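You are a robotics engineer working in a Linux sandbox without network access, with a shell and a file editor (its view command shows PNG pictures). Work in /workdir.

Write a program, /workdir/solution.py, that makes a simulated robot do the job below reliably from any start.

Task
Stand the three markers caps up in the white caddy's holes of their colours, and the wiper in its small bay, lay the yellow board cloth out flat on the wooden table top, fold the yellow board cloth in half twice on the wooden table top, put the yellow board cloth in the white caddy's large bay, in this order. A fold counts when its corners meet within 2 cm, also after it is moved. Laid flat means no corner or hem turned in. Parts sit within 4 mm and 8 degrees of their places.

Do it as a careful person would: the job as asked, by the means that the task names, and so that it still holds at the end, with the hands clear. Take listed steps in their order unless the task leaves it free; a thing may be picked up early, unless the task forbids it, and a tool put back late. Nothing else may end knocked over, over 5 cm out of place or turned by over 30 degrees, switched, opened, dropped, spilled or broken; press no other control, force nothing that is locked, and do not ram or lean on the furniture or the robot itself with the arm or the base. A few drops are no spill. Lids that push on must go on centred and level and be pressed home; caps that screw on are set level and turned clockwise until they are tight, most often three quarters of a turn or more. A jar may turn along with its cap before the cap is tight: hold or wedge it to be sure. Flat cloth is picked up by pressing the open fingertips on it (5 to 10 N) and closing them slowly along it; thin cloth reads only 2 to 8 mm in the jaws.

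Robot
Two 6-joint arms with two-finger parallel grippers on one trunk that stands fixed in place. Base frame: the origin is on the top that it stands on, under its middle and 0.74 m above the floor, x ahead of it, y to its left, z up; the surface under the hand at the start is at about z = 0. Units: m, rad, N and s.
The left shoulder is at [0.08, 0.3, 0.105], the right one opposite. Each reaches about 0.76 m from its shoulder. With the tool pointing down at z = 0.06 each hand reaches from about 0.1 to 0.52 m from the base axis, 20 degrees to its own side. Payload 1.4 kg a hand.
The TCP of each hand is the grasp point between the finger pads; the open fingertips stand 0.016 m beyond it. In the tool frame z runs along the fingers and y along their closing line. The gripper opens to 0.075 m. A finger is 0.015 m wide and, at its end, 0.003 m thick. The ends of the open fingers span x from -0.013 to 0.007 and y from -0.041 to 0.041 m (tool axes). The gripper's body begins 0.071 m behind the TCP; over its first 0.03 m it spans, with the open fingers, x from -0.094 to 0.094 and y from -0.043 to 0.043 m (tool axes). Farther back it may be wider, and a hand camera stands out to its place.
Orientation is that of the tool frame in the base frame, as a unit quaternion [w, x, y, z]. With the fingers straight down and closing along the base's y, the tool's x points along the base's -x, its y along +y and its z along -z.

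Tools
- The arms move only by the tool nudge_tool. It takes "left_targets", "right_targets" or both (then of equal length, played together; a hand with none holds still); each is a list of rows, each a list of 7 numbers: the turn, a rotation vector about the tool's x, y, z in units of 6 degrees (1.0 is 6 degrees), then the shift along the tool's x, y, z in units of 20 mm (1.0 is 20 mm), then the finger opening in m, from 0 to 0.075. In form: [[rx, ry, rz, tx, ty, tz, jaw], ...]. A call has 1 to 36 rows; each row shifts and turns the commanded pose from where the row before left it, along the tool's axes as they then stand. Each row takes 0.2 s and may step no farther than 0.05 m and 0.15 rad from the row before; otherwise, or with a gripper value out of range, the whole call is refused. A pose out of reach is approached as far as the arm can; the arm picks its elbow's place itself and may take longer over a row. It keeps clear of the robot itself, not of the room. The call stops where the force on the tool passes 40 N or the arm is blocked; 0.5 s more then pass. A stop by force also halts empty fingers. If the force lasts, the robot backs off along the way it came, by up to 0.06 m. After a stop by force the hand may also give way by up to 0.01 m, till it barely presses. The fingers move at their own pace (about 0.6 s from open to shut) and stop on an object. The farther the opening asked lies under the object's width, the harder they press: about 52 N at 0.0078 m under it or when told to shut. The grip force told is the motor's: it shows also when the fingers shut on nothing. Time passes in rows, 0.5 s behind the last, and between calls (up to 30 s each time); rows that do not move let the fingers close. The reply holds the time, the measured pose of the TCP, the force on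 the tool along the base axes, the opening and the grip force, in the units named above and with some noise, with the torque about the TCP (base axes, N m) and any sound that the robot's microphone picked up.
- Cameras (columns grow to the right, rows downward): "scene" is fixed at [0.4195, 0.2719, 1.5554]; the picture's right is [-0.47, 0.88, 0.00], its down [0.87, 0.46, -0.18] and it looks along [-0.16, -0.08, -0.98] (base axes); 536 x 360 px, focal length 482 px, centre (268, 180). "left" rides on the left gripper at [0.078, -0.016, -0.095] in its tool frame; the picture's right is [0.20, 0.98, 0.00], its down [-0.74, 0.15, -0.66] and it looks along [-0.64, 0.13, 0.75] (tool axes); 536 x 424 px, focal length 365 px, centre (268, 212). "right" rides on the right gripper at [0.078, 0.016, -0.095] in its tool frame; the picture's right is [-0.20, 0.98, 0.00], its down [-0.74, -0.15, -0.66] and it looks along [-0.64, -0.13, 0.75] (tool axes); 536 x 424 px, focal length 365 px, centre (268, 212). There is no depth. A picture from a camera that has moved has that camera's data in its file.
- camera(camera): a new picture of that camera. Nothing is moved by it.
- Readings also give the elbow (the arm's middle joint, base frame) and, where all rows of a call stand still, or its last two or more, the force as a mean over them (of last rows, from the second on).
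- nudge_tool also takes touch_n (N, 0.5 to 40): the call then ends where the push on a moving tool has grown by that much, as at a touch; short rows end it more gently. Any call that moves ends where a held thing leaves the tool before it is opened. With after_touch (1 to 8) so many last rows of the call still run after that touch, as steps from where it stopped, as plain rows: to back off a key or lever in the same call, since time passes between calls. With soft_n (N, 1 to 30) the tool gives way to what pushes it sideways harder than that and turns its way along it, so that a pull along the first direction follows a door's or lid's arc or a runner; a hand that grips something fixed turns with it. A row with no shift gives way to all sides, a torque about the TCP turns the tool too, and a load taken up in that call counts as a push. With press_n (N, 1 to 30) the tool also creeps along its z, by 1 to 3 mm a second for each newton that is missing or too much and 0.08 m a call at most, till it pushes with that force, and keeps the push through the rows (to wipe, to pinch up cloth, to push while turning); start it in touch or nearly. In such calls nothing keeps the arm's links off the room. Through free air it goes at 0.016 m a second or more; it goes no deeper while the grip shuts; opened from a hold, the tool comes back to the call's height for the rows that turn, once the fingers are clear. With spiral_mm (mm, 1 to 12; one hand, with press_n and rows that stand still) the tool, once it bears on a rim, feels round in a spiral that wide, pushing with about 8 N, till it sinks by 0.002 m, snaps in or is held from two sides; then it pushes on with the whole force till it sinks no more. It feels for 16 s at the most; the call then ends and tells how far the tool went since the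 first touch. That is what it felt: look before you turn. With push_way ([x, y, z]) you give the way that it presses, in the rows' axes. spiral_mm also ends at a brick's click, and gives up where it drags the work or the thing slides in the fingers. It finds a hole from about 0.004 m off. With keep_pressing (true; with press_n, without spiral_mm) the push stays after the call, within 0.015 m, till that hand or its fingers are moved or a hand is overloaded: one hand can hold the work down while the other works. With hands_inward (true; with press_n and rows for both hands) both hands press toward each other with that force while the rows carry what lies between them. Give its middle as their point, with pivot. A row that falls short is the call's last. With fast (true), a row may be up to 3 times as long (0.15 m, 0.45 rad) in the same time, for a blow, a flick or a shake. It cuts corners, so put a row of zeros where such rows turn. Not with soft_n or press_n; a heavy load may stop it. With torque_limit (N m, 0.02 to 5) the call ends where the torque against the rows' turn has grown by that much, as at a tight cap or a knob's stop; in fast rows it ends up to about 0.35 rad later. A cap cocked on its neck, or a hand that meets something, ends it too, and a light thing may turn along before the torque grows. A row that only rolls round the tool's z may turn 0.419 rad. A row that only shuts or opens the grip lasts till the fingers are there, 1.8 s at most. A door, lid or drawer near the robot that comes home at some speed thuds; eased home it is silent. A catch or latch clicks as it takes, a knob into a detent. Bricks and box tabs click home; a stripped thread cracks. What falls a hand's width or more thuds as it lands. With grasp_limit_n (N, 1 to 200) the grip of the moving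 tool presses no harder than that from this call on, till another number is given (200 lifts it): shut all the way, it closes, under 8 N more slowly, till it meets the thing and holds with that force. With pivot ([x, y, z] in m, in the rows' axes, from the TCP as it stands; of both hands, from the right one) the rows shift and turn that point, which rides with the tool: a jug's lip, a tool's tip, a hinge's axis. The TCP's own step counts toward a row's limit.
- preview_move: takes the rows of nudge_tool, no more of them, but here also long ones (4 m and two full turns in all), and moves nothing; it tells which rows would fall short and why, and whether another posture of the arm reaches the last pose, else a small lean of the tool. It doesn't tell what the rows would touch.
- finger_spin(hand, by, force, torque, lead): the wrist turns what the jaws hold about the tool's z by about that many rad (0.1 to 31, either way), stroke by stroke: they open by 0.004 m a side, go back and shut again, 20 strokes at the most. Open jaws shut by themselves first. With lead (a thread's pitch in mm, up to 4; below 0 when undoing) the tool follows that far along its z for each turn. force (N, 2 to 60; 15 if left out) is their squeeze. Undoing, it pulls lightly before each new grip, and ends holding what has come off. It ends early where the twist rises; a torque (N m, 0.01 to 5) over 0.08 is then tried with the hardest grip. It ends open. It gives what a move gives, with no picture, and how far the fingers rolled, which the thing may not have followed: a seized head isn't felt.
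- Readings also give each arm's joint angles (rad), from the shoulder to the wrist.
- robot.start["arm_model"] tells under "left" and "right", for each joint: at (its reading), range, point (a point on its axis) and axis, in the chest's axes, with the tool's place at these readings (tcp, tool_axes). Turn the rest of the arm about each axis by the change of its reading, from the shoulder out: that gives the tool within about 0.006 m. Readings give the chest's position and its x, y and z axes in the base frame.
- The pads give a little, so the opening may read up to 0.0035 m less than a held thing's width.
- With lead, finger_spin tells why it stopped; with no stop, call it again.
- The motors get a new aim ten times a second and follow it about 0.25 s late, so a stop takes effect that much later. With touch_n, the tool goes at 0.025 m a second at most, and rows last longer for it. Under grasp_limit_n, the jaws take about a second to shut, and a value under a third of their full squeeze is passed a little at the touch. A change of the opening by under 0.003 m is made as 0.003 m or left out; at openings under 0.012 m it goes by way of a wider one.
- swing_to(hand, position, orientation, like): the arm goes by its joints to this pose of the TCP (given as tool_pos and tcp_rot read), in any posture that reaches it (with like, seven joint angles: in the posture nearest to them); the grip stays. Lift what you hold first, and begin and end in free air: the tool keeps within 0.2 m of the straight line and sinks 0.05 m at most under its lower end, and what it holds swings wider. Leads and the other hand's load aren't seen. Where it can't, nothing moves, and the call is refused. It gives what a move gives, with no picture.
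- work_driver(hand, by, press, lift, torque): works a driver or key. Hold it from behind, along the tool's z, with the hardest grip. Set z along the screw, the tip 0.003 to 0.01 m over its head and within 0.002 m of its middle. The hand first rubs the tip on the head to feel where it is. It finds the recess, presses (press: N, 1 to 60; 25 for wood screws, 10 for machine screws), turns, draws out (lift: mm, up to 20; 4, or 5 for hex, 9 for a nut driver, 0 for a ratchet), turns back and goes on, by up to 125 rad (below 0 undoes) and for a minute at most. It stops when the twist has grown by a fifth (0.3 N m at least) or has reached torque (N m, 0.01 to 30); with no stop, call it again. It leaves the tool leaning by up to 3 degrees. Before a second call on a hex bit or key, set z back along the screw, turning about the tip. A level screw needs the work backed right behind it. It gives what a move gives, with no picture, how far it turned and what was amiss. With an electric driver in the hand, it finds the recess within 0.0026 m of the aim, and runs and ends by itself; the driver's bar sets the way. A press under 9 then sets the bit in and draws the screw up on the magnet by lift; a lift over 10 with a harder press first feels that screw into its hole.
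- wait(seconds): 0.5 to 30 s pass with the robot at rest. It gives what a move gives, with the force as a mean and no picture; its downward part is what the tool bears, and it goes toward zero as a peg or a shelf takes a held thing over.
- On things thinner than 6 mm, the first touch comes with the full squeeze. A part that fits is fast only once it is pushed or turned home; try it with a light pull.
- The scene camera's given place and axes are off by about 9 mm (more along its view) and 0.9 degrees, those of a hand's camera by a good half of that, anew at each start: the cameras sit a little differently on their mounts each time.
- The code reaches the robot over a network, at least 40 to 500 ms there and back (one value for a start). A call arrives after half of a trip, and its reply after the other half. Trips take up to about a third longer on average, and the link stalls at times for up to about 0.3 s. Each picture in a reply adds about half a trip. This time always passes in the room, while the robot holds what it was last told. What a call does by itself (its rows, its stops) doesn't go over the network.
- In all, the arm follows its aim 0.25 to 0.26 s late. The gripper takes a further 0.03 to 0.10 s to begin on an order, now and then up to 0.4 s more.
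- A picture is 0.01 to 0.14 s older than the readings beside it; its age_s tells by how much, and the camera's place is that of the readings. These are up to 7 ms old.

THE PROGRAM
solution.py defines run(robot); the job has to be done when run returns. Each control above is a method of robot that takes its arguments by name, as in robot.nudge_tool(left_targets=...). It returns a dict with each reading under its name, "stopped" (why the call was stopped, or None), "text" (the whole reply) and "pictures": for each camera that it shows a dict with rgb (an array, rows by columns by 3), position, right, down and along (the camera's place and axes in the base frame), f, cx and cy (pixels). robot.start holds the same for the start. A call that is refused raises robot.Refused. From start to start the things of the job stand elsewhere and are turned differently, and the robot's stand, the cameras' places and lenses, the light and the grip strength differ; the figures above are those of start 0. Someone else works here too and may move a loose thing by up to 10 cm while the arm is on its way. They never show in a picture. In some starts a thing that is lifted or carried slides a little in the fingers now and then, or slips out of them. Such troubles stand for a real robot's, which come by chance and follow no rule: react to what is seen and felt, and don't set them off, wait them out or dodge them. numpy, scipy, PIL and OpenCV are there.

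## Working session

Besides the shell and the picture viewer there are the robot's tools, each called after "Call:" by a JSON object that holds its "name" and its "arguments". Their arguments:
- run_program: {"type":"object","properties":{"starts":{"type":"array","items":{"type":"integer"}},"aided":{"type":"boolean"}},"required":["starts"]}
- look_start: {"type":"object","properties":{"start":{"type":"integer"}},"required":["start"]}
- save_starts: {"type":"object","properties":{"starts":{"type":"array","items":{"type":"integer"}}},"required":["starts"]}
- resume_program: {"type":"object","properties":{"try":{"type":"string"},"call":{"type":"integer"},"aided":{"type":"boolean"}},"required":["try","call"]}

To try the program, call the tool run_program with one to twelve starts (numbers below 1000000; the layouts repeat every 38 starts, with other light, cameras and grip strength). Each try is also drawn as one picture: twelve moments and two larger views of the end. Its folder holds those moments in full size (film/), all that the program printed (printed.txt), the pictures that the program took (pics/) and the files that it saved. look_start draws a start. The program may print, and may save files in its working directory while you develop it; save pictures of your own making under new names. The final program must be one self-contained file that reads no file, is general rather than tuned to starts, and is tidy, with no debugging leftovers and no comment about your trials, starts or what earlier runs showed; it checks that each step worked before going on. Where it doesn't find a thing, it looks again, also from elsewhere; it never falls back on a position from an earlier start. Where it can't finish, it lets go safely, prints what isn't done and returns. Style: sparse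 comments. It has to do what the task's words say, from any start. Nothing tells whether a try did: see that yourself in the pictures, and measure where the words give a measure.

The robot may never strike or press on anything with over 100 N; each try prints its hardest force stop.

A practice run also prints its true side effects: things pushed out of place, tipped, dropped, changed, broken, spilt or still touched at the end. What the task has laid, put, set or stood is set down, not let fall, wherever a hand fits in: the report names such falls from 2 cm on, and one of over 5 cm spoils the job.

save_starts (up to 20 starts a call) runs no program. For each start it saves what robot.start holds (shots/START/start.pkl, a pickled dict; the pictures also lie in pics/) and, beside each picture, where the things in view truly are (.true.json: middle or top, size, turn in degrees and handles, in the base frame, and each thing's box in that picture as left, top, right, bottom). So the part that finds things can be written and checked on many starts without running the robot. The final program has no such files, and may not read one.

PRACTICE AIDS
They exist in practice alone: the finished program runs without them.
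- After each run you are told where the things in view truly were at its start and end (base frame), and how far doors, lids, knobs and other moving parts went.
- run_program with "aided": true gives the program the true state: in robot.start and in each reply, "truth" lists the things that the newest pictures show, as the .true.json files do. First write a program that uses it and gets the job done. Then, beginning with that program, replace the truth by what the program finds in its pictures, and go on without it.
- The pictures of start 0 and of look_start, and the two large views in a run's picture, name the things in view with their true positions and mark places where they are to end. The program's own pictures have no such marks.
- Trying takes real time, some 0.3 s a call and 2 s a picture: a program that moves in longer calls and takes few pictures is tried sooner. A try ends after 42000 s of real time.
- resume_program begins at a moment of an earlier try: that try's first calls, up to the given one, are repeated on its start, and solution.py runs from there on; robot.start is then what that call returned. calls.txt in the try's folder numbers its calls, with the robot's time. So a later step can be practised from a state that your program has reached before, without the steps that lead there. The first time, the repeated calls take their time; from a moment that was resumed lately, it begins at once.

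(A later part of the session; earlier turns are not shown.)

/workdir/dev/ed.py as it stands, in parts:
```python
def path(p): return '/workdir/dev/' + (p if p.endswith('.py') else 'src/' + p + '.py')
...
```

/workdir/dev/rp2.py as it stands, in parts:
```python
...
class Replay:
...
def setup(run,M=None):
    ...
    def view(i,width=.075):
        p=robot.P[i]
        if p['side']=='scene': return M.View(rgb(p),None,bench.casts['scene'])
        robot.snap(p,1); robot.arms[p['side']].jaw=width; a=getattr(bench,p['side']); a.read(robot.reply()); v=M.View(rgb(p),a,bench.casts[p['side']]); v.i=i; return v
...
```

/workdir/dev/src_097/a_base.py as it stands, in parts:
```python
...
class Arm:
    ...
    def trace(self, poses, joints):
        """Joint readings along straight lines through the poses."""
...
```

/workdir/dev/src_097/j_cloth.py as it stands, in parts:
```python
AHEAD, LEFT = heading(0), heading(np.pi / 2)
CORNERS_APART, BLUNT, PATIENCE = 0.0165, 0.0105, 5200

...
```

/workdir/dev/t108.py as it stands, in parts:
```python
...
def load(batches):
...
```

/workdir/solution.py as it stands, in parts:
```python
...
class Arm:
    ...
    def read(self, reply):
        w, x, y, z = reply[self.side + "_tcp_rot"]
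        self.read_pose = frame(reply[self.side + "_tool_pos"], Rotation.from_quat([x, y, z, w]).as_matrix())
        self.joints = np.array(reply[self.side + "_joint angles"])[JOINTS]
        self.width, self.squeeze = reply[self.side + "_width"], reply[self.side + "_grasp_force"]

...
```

```bash
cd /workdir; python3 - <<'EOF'
import numpy as np
R={178:([[436,612,11],[431,606,6],[431,607,8],[431,604,9]],[(171,605),(173,666),(171,726),(231,665)],(304,665)),
179:([[431,590,10],[421,590,13],[423,596,6],[430,597,8]],[(173,607),(174,666),(173,727),(232,667)],(304,666)),
180:([[422,598,9],[424,596,12],[419,593,21],[424,600,8]],[None,(172,665),(171,726),(230,666)],(304,665)),
181:([[424,597,15],[420,596,6],[417,593,10],[423,596,13]],[(173,606),(173,666),(173,726),(231,666)],(304,665)),
182:([[423,590,9],[425,596,16],[431,598,6],[426,600,9]],[(173,603),(171,664),(172,724),(231,666)],(304,665)),
183:([[432,604,6],[429,603,9],[423,596,9],[423,600,13]],[(173,606),(172,667),(173,727),(229,666)],(304,665)),
184:([[427,602,8],[428,600,6],[426,600,18],[416,594,15]],[(173,606),(172,664),(172,723),(231,665)],(304,665)),
185:([[431,593,11],[428,598,9],[428,597,7],[428,597,21]],[(175,604),(175,664),(175,724),(233,664)],(306,665)),
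186:([[421,599,10],[422,601,9],[429,599,16],[424,594,11]],[(173,603),(172,663),(172,723),(229,665)],(304,664)),
187:([[397,589,14],[406,589,6],[405,586,7],[398,587,11]],[(174,605),(173,665),(173,726),(230,664)],(304,665)),
188:([[411,590,9],[412,584,9],[412,585,18],[410,587,6]],[(173,604),(173,664),(173,724),(232,665)],(304,665)),
189:([[432,604,20],[428,597,13],[426,601,10],[426,599,6]],[(173,606),(173,666),(170,726),(230,666)],(304,665))}
W=np.array([(-131,-60),(-131,0),(-131,60),(-73,0)])
for s,(C,P,c) in R.items():
    C=np.array(C); print(s,'corners %.1f'%np.linalg.norm(C[:,None]-C,axis=2).max(),'parts',[p and round(float(np.linalg.norm(np.subtract(p,c)-w)),1) for p,w in zip(P,W)])
EOF
sed -n 636,660p solution.py; for r in runs/097_start*; do echo $r "printed: $(wc -c < $r/printed.txt)" $(cut -d' ' -f5- $r/calls.txt | grep -v '^$' | sort | uniq -c | tr '\n' ';' | cut -c1-200); done; ls runs/097_start180 runs/097_start180/film | head -40
```

```text
178 corners 9.6 parts [2.0, 1.0, 2.2, 0.0]
179 corners 12.4 parts [1.0, 1.0, 1.0, 1.4]
180 corners 15.6 parts [None, 1.0, 2.2, 1.4]
181 corners 9.9 parts [1.0, 1.0, 1.0, 1.0]
182 corners 11.8 parts [2.0, 2.2, 1.4, 1.0]
183 corners 12.4 parts [1.0, 2.2, 2.0, 2.2]
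184 corners 16.2 parts [1.0, 1.4, 2.2, 0.0]
185 corners 14.0 parts [1.0, 1.0, 1.0, 1.0]
186 corners 10.1 parts [1.0, 1.4, 1.4, 2.2]
187 corners 12.0 parts [1.0, 0.0, 1.0, 1.4]
188 corners 12.3 parts [1.0, 1.0, 1.0, 1.0]
189 corners 16.0 parts [1.0, 1.0, 3.2, 1.4]
    return tuple(np.concatenate(column) for column in zip(*parts))


# The caddy's frame: origin under its middle, x from the holes toward the large bay.
RIM_TOP, DECK_TOP, BLOCK_TOP, BAY_FLOOR = 0.0264, 0.0151, 0.05, 0.005
CADDY_HALF = np.array([0.153, 0.097])
LARGE_BAY, BAY_HALF = np.array([0.0565, 0.0, BAY_FLOOR]), 0.093
SMALL_BAY = np.array([-0.0728, 0.0, BAY_FLOOR])
HOLES, RING_RADIUS = np.array([[-0.1308, y, BLOCK_TOP] for y in (-0.06, 0.0, 0.06)]), 0.0175
CADDY_SOLIDS = np.array([
    [(-0.04, -0.097, 0), (0.153, -0.0932, RIM_TOP)], [(-0.04, 0.0932, 0), (0.153, 0.097, RIM_TOP)],
    [(-0.04, -0.097, 0), (-0.036, 0.097, RIM_TOP)], [(0.148, -0.097, 0), (0.153, 0.097, RIM_TOP)],
    [(-0.153, -0.097, 0), (-0.1085, 0.097, BLOCK_TOP)], [(-0.1033, -0.097, 0), (-0.096, 0.097, DECK_TOP)],
    [(-0.1033, -0.097, 0), (-0.04, -0.0575, DECK_TOP)], [(-0.1033, 0.0575, 0), (-0.04, 0.097, DECK_TOP)]])

# A marker's frame: origin at its foot, x toward its cap.
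MARKER_LENGTH, MARKER_RADIUS, TOP_RADIUS = 0.134, 0.0092, 0.0066
BAND_FROM, BAND_TO, CAP_FROM, TAPER_FROM = 0.0315, 0.05, 0.088, 0.122
CAP_MIDDLE, BAND_MIDDLE = (CAP_FROM + MARKER_LENGTH) / 2, (BAND_FROM + BAND_TO) / 2

# The wiper's frame: origin under its middle, x along it.
WIPER_HALF = np.array([0.056, 0.021])
WIPER_TOP, FELT_TOP, WIPER_ROUNDING = 0.0286, 0.0046, 0.003

FREE = [0.08] * 3 + [0.03] * 3
runs/097_start178 printed: 0
runs/097_start179 printed: 0
runs/097_start180 printed: 0
runs/097_start181 printed: 0
runs/097_start182 printed: 0
runs/097_start183 printed: 0
runs/097_start184 printed: 0
runs/097_start185 printed: 0
runs/097_start186 printed: 0
runs/097_start187 printed: 0
runs/097_start188 printed: 0
runs/097_start189 printed: 0
runs/097_start180:
calls.txt
film
film.png
pics
printed.txt
solution.py

runs/097_start180/film:
00_0s.png
01_34s.png
02_71s.png
03_95s.png
04_142s.png
05_191s.png
06_266s.png
07_339s.png
08_466s.png
09_643s.png
10_714s.png
11_793s.png
```

View /workdir/runs/097_start180/film.png

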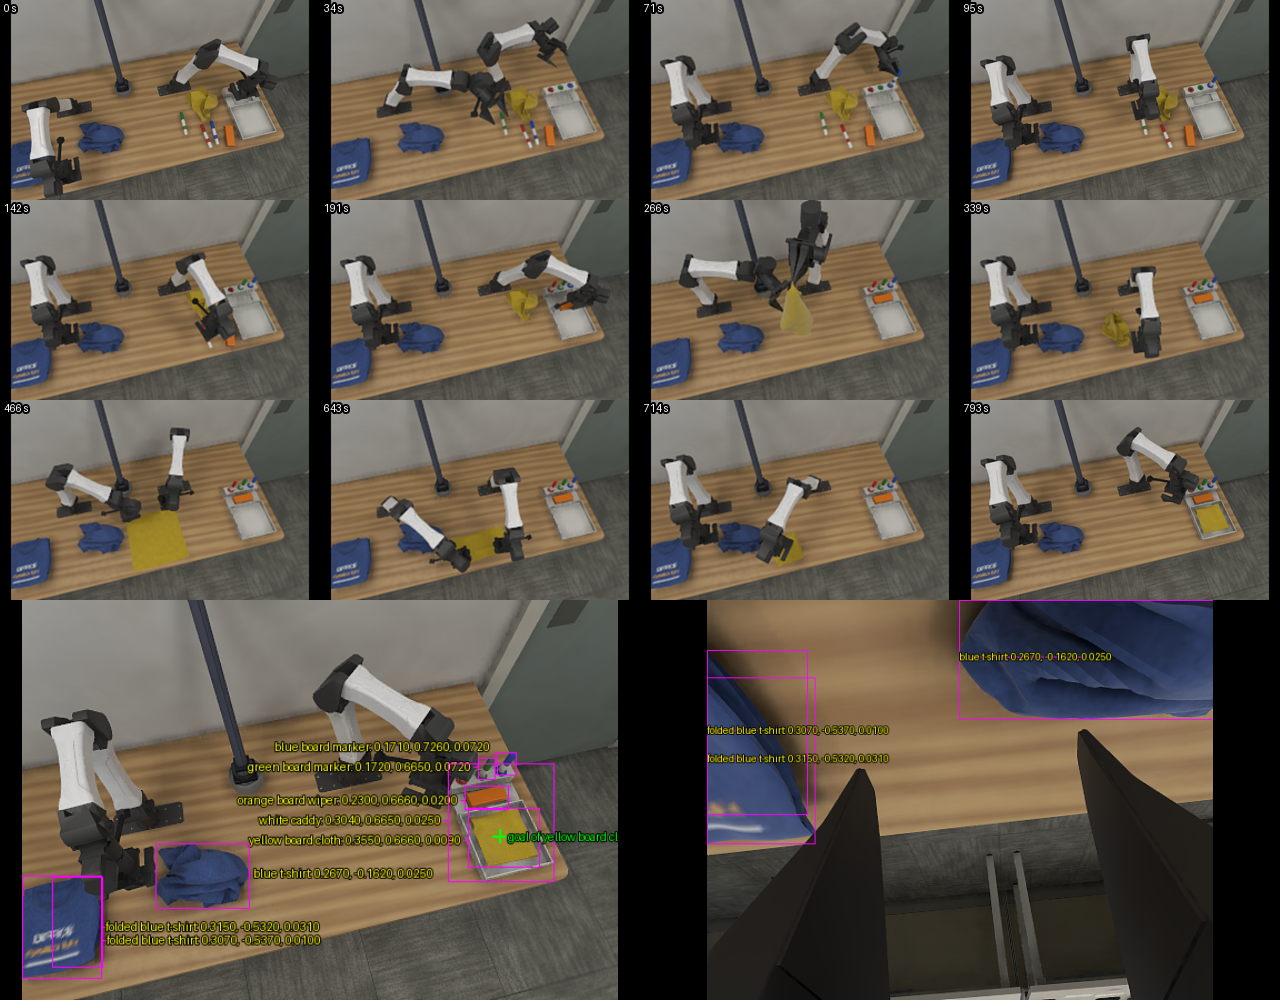

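```bash
cd /workdir; cat dev/rp.py dev/rp2.py dev/rp3.py dev/rp4.py dev/rp5.py | cut -c1-260; head -c 700 runs/097_start180/pics/$(ls runs/097_start180/pics | grep json | tail -1)
```

```text
# replay helpers for clean runs (only pics/ + calls.txt)
import sys,pickle,glob,json,os,re; sys.path.insert(0,'/workdir/dev'); import numpy as np, cv2
import importlib.util
def module(path):
    spec=importlib.util.spec_from_file_location('sol',path); M=importlib.util.module_from_spec(spec); spec.loader.exec_module(M); return M
def pics(run):
    fs=sorted((f for f in glob.glob(f'/workdir/runs/{run}/pics/*.json') if not os.path.basename(f).startswith('000_')),key=lambda f:int(os.path.basename(f).split('_')[0]))
    calls=[(int(l.split()[0]),float(l.split()[1])) for l in open(f'/workdir/runs/{run}/calls.txt') if 'camera' in l]
    assert len(calls)==len(fs),(len(calls),len(fs))
    return [dict(json.load(open(f)),file=f[:-5]+'.png',side=f[:-5].split('_')[-1],call=c,t=t) for f,(c,t) in zip(fs,calls)]
def rgb(p): return dict(p,rgb=cv2.imread(p['file'])[...,::-1].copy())
# rp2.py run: replays the survey's calibration and the cloth loop's decisions from a clean run's pictures -> runs/<run>/passes.pkl
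import sys; sys.path.insert(0,'/workdir/dev'); from rp import *
from scipy.spatial.transform import Rotation
class Replay:
    class Refused(Exception): pass
    def __init__(s,M,run):
        s.M=M; s.start=pickle.load(open(f"/workdir/shots/{run.split('start')[1]}/start.pkl",'rb')); s.P=pics(run); s.i=0
        s.arms={n:M.Arm(n,s.start) for n in ('left','right')}
    def reply(s):
        r=dict(clock=1,stopped=None,text='')
        for n,a in s.arms.items():
            q=Rotation.from_matrix(a.read_pose[:3,:3]).as_quat(); r.update({n+'_tool_pos':a.read_pose[:3,3].tolist(),n+'_tcp_rot':[q[3],*q[:3]],n+'_joint angles':np.insert(a.joints,2,0).tolist(),n+'_width':max(a.jaw,.003),n+'_grasp_force':30*(a.jaw==0)})
        return r
    def nudge_tool(s,**k):
        M=s.M
        for n,a in s.arms.items():
            P=a.read_pose
            for row in k.get(n+'_targets',[]):
                row=np.array(row); P=P@M.twist(np.r_[row[:3]*M.rad(6),row[3:6]*.02]); q=a.solve(P,a.joints,margin=-.05); a.jaw=row[6]
                if q is not None: a.joints=q
            a.read_pose=a.forward(a.joints)
        return s.reply()
    def snap(s,p,seed=None):
        if p['side']!='scene':
            a=s.arms[p['side']]; a.read_pose=s.M.given_pose(p)@s.M.inverse(a.given_mount)
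            for seed in ([a.joints] if seed is None else [])+[None,a.joints,a.at]:
                q=a.solve(a.read_pose,seed,margin=-.05)
                if q is not None: a.joints=q; break
    def camera(s,camera):
        p=s.P[s.i]; s.i+=1; assert p['side']==camera,(s.i,p['side'],camera); s.snap(p)
        return dict(s.reply(),pictures={camera:rgb(p)})
def setup(run,M=None):
    M=M or module(f'/workdir/runs/{run}/solution.py'); robot=Replay(M,run); bench=M.Bench(robot); f=f'/workdir/runs/{run}/cal.pkl'
    if not os.path.exists(f):
        bench.survey(); pickle.dump((bench.casts,bench.caddy,[(a.offsets,a.mount) for a in (bench.left,bench.right)]),open(f,'wb'))
    bench.casts,bench.caddy,arms=pickle.load(open(f,'rb'))
    for a,(o,m) in zip((bench.left,bench.right),arms): a.offsets,a.mount=o,m
    def view(i,width=.075):
        p=robot.P[i]
        if p['side']=='scene': return M.View(rgb(p),None,bench.casts['scene'])
        robot.snap(p,1); robot.arms[p['side']].jaw=width; a=getattr(bench,p['side']); a.read(robot.reply()); v=M.View(rgb(p),a,bench.casts[p['side']]); v.i=i; return v
    return M,robot.P,bench,view
def kind(p):
    x,y,z=p['position']; ax,ay,az=p['along']
    if p['side']=='scene': return 's'
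    if az>0.1: return 'h'
    return 'm' if z>.19 else 'c'
def passes(run):
    M,P,bench,view=setup(run); K=[kind(p) for p in P]; n=len(P)
    pos=np.array([p['position'] for p in P]); first=[i for i in range(30,n) if P[i]['side']=='right'][0]-2
    out=[]; i=first+1
    while i<n:
        j=i
        while j<n and K[j] in 'ms' and not (j>i and P[j]['call']-P[j-1]['call']>5): j+=1
        k=j
        while k<n and K[k] not in 'ms' : k+=1
        out.append((list(range(i,j)),list(range(j,k)))); i=max(k,i+1)
    return out
if __name__=='__main__':
    for run in sys.argv[1:]:
        M,P,bench,view=setup(run); print(run,[np.degrees(a.offsets[:6]).round(1).tolist() for a in (bench.left,bench.right)],(bench.caddy[:3,3]*1000).round(1))
# rp3.py run: per pass quad + action + spreads -> runs/<run>/trace.pkl
import sys; sys.path.insert(0,'/workdir/dev'); from rp2 import *
def mm(x): return (np.array(x)*1000).round().astype(int).tolist()
def trace(run):
    M,P,bench,view=setup(run); out=[]
    for ms,cs in passes(run):
        hand=[i for i in ms if P[i]['side']!='scene']
        if not hand: continue
        both=len({P[i]['side'] for i in hand})>1
        vs=[view(i) for i in hand]; o=M.Outline(vs,.002)
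        if not o.found: out.append(dict(ms=ms,cs=cs,quad=None)); continue
        z=.002 if o.share>.7 else .004 if o.share>.37 else .008
        if not both: o=M.Outline(vs,z)
        try: q=o.quad(M.AHEAD)
        except Exception: q=None
        out.append(dict(ms=ms,cs=cs,both=both,quad=q and vars(q),act=''.join(kind(P[i]).upper() if P[i]['side']=='left' else kind(P[i]) for i in cs),call=P[ms[0]]['call']))
    pickle.dump(out,open(f'/workdir/runs/{run}/trace.pkl','wb'))
for run in sys.argv[1:]: trace(run)
import sys,pickle,numpy as np
def mm(x): return (np.array(x)*1000).round().astype(int).tolist()
for run in sys.argv[1:]:
    T=pickle.load(open(f'/workdir/runs/088_start{run}/trace.pkl','rb')); s=''
    for t in T:
        q=t['quad']
        if not q: s+='? '; continue
        a=t['act']; a='U' if 'h' in a else {'':'s','Cc':'L','CcCcCc':'F'}.get(a,a)
        s+='%d%s '%(round(q['share']*100),a)
    print(run,len(T),s); print()
# rp5.py scale run:k,k,.. : top views of passes
import sys; sys.path.insert(0,'/workdir/dev'); from rp2 import *; from ov import tile
def mm(x): return (np.array(x)*1000).round().astype(int).tolist()
def top(M,vs,box,step,z=.002):
    pl=M.Plan(box[:2],box[2:],step); tot=0; W=1e-9
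    for v in vs:
        e=v.camera.position; w=(pl.draw(v,v.clear,z)>0.99)/((pl.x-e[0])**2+(pl.y-e[1])**2+e[2]**2)**6
        tot=tot+w[...,None]*pl.draw(v,np.float32(v.picture['rgb']),z); W=W+w
    im=tot/W[...,None]; im=np.clip(im*215/np.percentile(im,98),0,255).astype(np.uint8)
    return np.ascontiguousarray(im.transpose(1,0,2)[::-1,::-1])
if __name__=='__main__':
    ims=[]
    for a in sys.argv[2:]:
        r,ks=a.split(':'); run='088_start'+r; M,P,bench,view=setup(run); T=pickle.load(open(f'/workdir/runs/{run}/trace.pkl','rb'))
        for k in map(int,ks.split(',')):
            t=T[k]; im=top(M,[view(i) for i in t['ms'] if P[i]['side']!='scene'],(.15,.52,-.06,.32),.001/float(sys.argv[1])); q=t['quad']
            cv2.putText(im,f"{r}:{k} {q['share']:.2f} {t['act'] or 's'}",(2,12),0,.42,(255,255,255),1); ims.append(im)
    tile(ims,width=1920)
{"position": [0.4958, 0.5487, 0.1642], "right": [-0.3943, -0.9041, -0.1645], "down": [-0.7779, 0.2331, 0.5835], "along": [-0.4892, 0.3581, -0.7953], "f": 365.1, "cx": 268.0, "cy": 212.0, "age_s": 0.093}
```

Call:
{"name": "save_starts", "arguments": {"starts": [178,179,180,181,182,183,184,185,186,187,188,189]}}

```text
shots/178: start.pkl, pics/000_scene.true.json, pics/000_right.true.json, pics/000_left.true.json
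shots/179: start.pkl, pics/000_scene.true.json, pics/000_right.true.json, pics/000_left.true.json
shots/180: start.pkl, pics/000_scene.true.json, pics/000_right.true.json, pics/000_left.true.json
shots/181: start.pkl, pics/000_scene.true.json, pics/000_right.true.json, pics/000_left.true.json
shots/182: start.pkl, pics/000_scene.true.json, pics/000_right.true.json, pics/000_left.true.json
shots/183: start.pkl, pics/000_scene.true.json, pics/000_right.true.json, pics/000_left.true.json
shots/184: start.pkl, pics/000_scene.true.json, pics/000_right.true.json, pics/000_left.true.json
shots/185: start.pkl, pics/000_scene.true.json, pics/000_right.true.json, pics/000_left.true.json
shots/186: start.pkl, pics/000_scene.true.json, pics/000_right.true.json, pics/000_left.true.json
shots/187: start.pkl, pics/000_scene.true.json, pics/000_right.true.json, pics/000_left.true.json
shots/188: start.pkl, pics/000_scene.true.json, pics/000_right.true.json, pics/000_left.true.json
shots/189: start.pkl, pics/000_scene.true.json, pics/000_right.true.json, pics/000_left.true.json
```

```bash
cd /workdir; export OMP_NUM_THREADS=1 OPENBLAS_NUM_THREADS=1; time (for s in $(seq 178 189); do echo 097_start$s; done | timeout 500 xargs -P 6 -n1 python3 dev/rp3.py 2>&1 | tail -5); sed 's/088_start/097_start/' dev/rp4.py > dev/rp4b.py; python3 dev/rp4b.py $(seq 178 189) | grep .
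```

```text
178 25 29U 8C 82L 100L 100s 100F 49CcCCC 24U 11C 83L 99C 99F 49CcCCC 24c 5C 27U 7s 27U 5C 83L 99F 49CcCCC 25c 5C 26CC 
179 17 29U 6C 81L 88Ccc 99L 99L 99s 100F 49CcCCC 25U 8C 85Ccc 98F 49CcCCC 25c ? 27CC 
180 16 31U 24U 9C 82Ccc 97s 98Ccc 96C 97s 97L 97s 98F 48CcCCC 25c 2C 27s 26CC 
181 10 31U 10C 68CcC 86L 98F 49CcCCC 25c 3C 27s 27CC 
182 22 30U 12C 83L 100F 50CcCCC 24U 8C 68U 5C 79L 96F 50CcCCC 25c 25U 13C 92s 97Ccc 98F 49CcCCC 25c 3C 27CC 
183 51 31U 11C 86L 100F 49U 5CC 85Ccc 84L 82Ccc 96s 98CcC 100C 100L 98s 99c 100L 97s 99F 49U 6C 89L 98F 48U 4C 57U 13C 76L 96s 98L 97s 98F 49U 6C 93C 96L 99F 50CcCCC 25c 25c ? 26U 3C 72L 72U 5C 90L 98F 49CcCCC 24c ? 27CC 
184 43 30U 10CC 73U 5C 85Ccc 89CcC 96s 99CcCc 98s 99CcC 97F 49U 8C 63L 61Ccc 80Ccc 81L 84Ccc 84L 84Ccc 85L 85U 18U 7C 80L 98L 95s 97Ccc 98C 98L 98F 50CcCCC 27c 27U 7C 48U 13C 83L 100F 50CcCCC 25c ? 27CC 
185 22 30U 4C 78CcC 81L 85CcC 92L 93CcC 93L 95CcC 94L 93CcC 97F 49U 9C 78L 79L 90L 99F 49CcCCC 26c ? 27CC 
186 36 30U 8C 70U 6C 86Ccc 99F 50U 5s 22U 7C 95C 97L 99C 98F 49CcCCC 26c 26U 7C 81L 98F 49CcCCC 26c 26U 9C 67L 67L 71L 81L 98c 98s 98F 50CcCCC 26c ? 27s 27CC 
187 33 29U 9CCC 84L 94s 96L 99s 99L 97c 98s 99F 49U 8C 90L 92L 93s 99Ccc 98L 98s 99F 49CcCCC 25c 25c ? 26U 10C 83L 98F 49CcCCC 25c ? 25s 25s 25CC 
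188 17 30U 13C 68U 5CC 82Ccc 98F 51U 11C 64L 80CcCc 97F 49CcCCC 24c ? 27s 27s 27CC 
189 53 29U 5C 62U 8CC 51U 8C 59U 9C 58U 6C 50U 8C 20U 4C 70U 7C 96CcCc 98s 99c 99L 98s 98CcC 97F 49U 9C 73U 6C 23U 21U 8C 90L 97C 98F 49CcCCC 24c 24U 3C 58U 8C 68L 94s 96L 97s 97L 97s 98L 92Ccc 98s 98F 48CcCCC 25c 3C 27CC 
real	1m18.440s
user	2m16.751s
sys	0m6.727s
```

```bash
cd /workdir; cat > dev/rp9.py <<'EOF'
import sys; sys.path.insert(0,'/workdir/dev'); from rp5 import *
ims=[]
for r in range(178,190):
    run=f'097_start{r}'; M,P,bench,view=setup(run); T=pickle.load(open(f'/workdir/runs/{run}/trace.pkl','rb'))
    t=[t for t in T if t['quad'] and t['act']=='CcCcCc'][-1]; q=t['quad']
    im=top(M,[view(i) for i in t['ms'] if P[i]['side']!='scene'],(.15,.52,-.07,.31),.001/1.15)
    cv2.putText(im,f"{r} blunts {mm(q['blunts'])}",(2,12),0,.45,(255,255,255),1); ims.append(im); print(r,mm(q['lengths']),mm(q['dents']),mm(q['blunts']))
cv2.imwrite('/workdir/view/flat097.png',np.vstack([np.hstack(ims[k:k+4]) for k in (0,4,8)])[...,::-1])
a=[cv2.imread(f'/workdir/runs/097_start180/film/{n}.png') for n in ('10_714s','11_793s')]; h,w=a[0].shape[:2]
cv2.imwrite('/workdir/view/red180.png',np.hstack([cv2.resize(i[int(h*.25):int(h*.75),int(w*.58):int(w*.95)],(700,630),interpolation=cv2.INTER_CUBIC) for i in a]))
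EOF
python3 dev/rp9.py
```

```text
178 [293, 296, 296, 293] [4, 3, 3, 2] [3, 3, 3, 8]
179 [281, 287, 292, 296] [4, 5, 4, 6] [2, 6, 4, 3]
180 [290, 289, 290, 295] [3, 3, 5, 4] [7, 5, 4, 2]
181 [281, 285, 296, 291] [4, 3, 9, 5] [8, 5, 3, 2]
182 [282, 290, 292, 295] [3, 4, 4, 5] [6, 2, 3, 1]
183 [292, 291, 291, 291] [2, 3, 5, 3] [8, 1, 5, 2]
184 [290, 291, 295, 297] [4, 3, 3, 3] [7, 6, 5, 4]
185 [293, 288, 294, 294] [4, 2, 8, 2] [5, 3, 4, 2]
186 [289, 289, 291, 292] [2, 5, 6, 2] [5, 1, 8, 2]
187 [288, 287, 294, 291] [4, 3, 6, 5] [5, 5, 1, 7]
188 [287, 293, 288, 286] [4, 4, 6, 5] [3, 3, 3, 5]
189 [294, 280, 289, 292] [1, 3, 11, 3] [2, 3, 5, 4]
```

View /workdir/view/flat097.png

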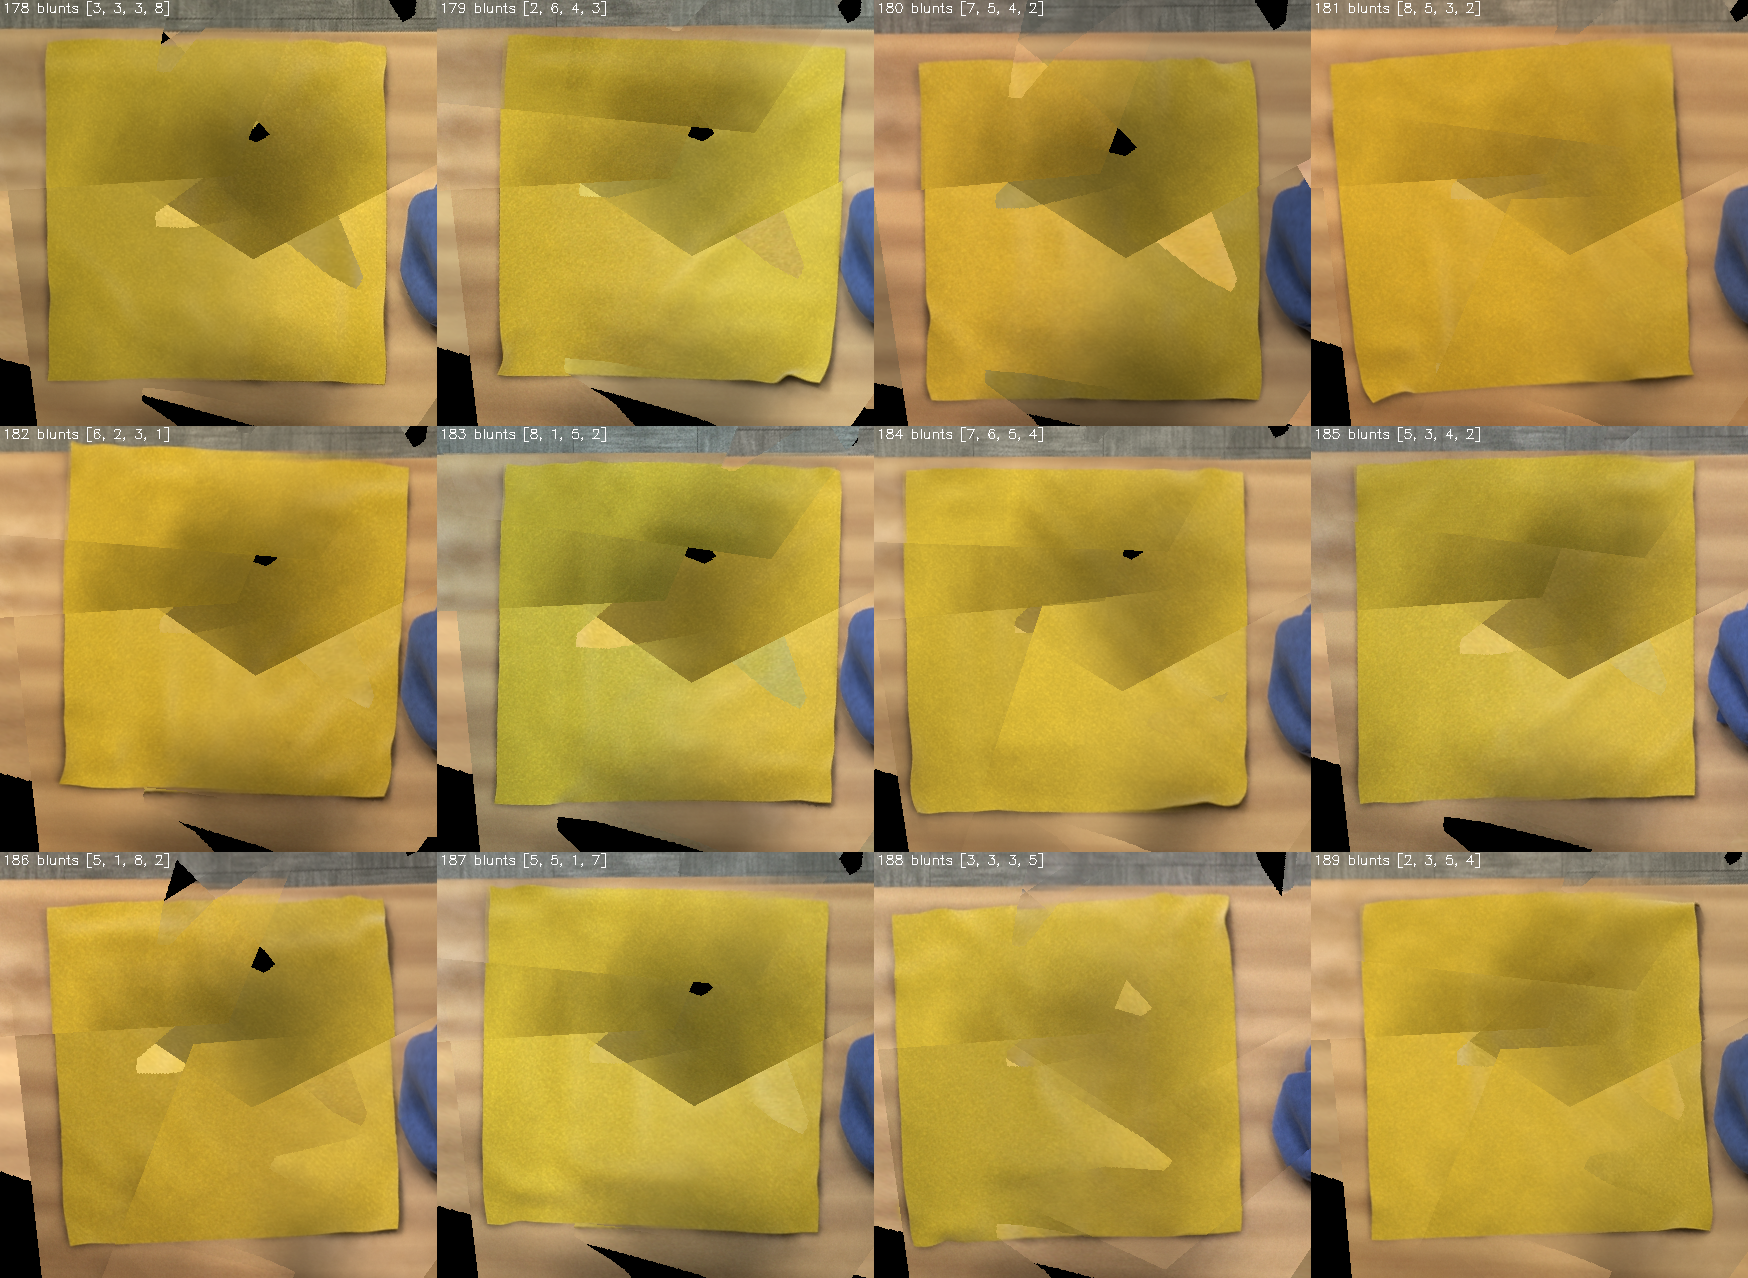

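View /workdir/view/red180.png

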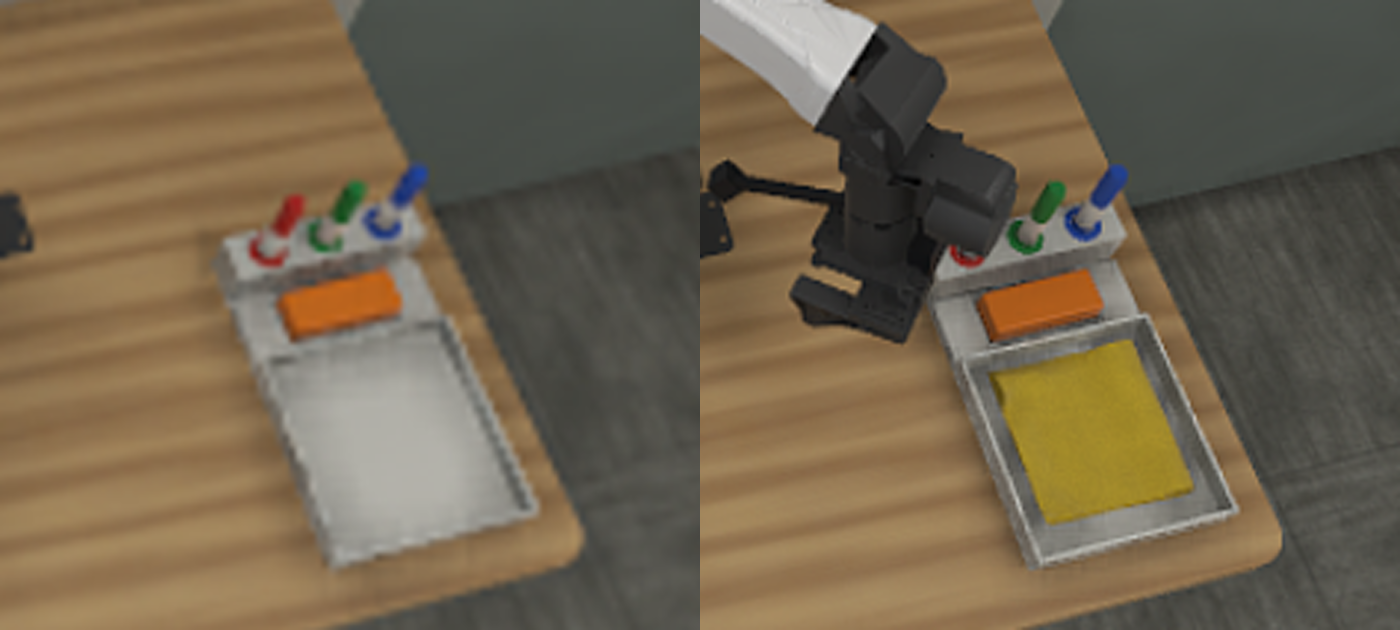

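```bash
cd /workdir; sed -i 's/PATIENCE = 0.0165, 0.0105, 5200/PATIENCE = 0.0165, 0.0105, 10000/' dev/src/j_cloth.py; dev/build.sh; diff runs/097_start189/solution.py solution.py; python3 - <<'EOF'
import ast,re,sys
src=open('/workdir/solution.py').read(); tree=ast.parse(src)
names=[n.name for n in ast.walk(tree) if isinstance(n,(ast.FunctionDef,ast.ClassDef))]
names+=[t.id for n in tree.body if isinstance(n,ast.Assign) for x in n.targets for t in ast.walk(x) if isinstance(t,ast.Name)]
names+=[a.asname or a.name for n in tree.body if isinstance(n,(ast.Import,ast.ImportFrom)) for a in n.names]
print('unused:',[n for n in set(names) if not n.startswith('__') and len(re.findall(r'\b%s\b'%n,src))<2])
print('leftovers:',re.findall(r'truth|pickle|debug|\bopen\(|/workdir|TODO',src), len(src.splitlines()),'lines')
sys.path.insert(0,'/workdir'); import solution; print(solution.run, solution.PATIENCE)
EOF
```

```text
1906c1906
< CORNERS_APART, BLUNT, PATIENCE = 0.0165, 0.0105, 5200
---
> CORNERS_APART, BLUNT, PATIENCE = 0.0165, 0.0105, 10000
unused: []
leftovers: [] 2226 lines
<function run at 0x7f9b2ec81f80> 10000
```

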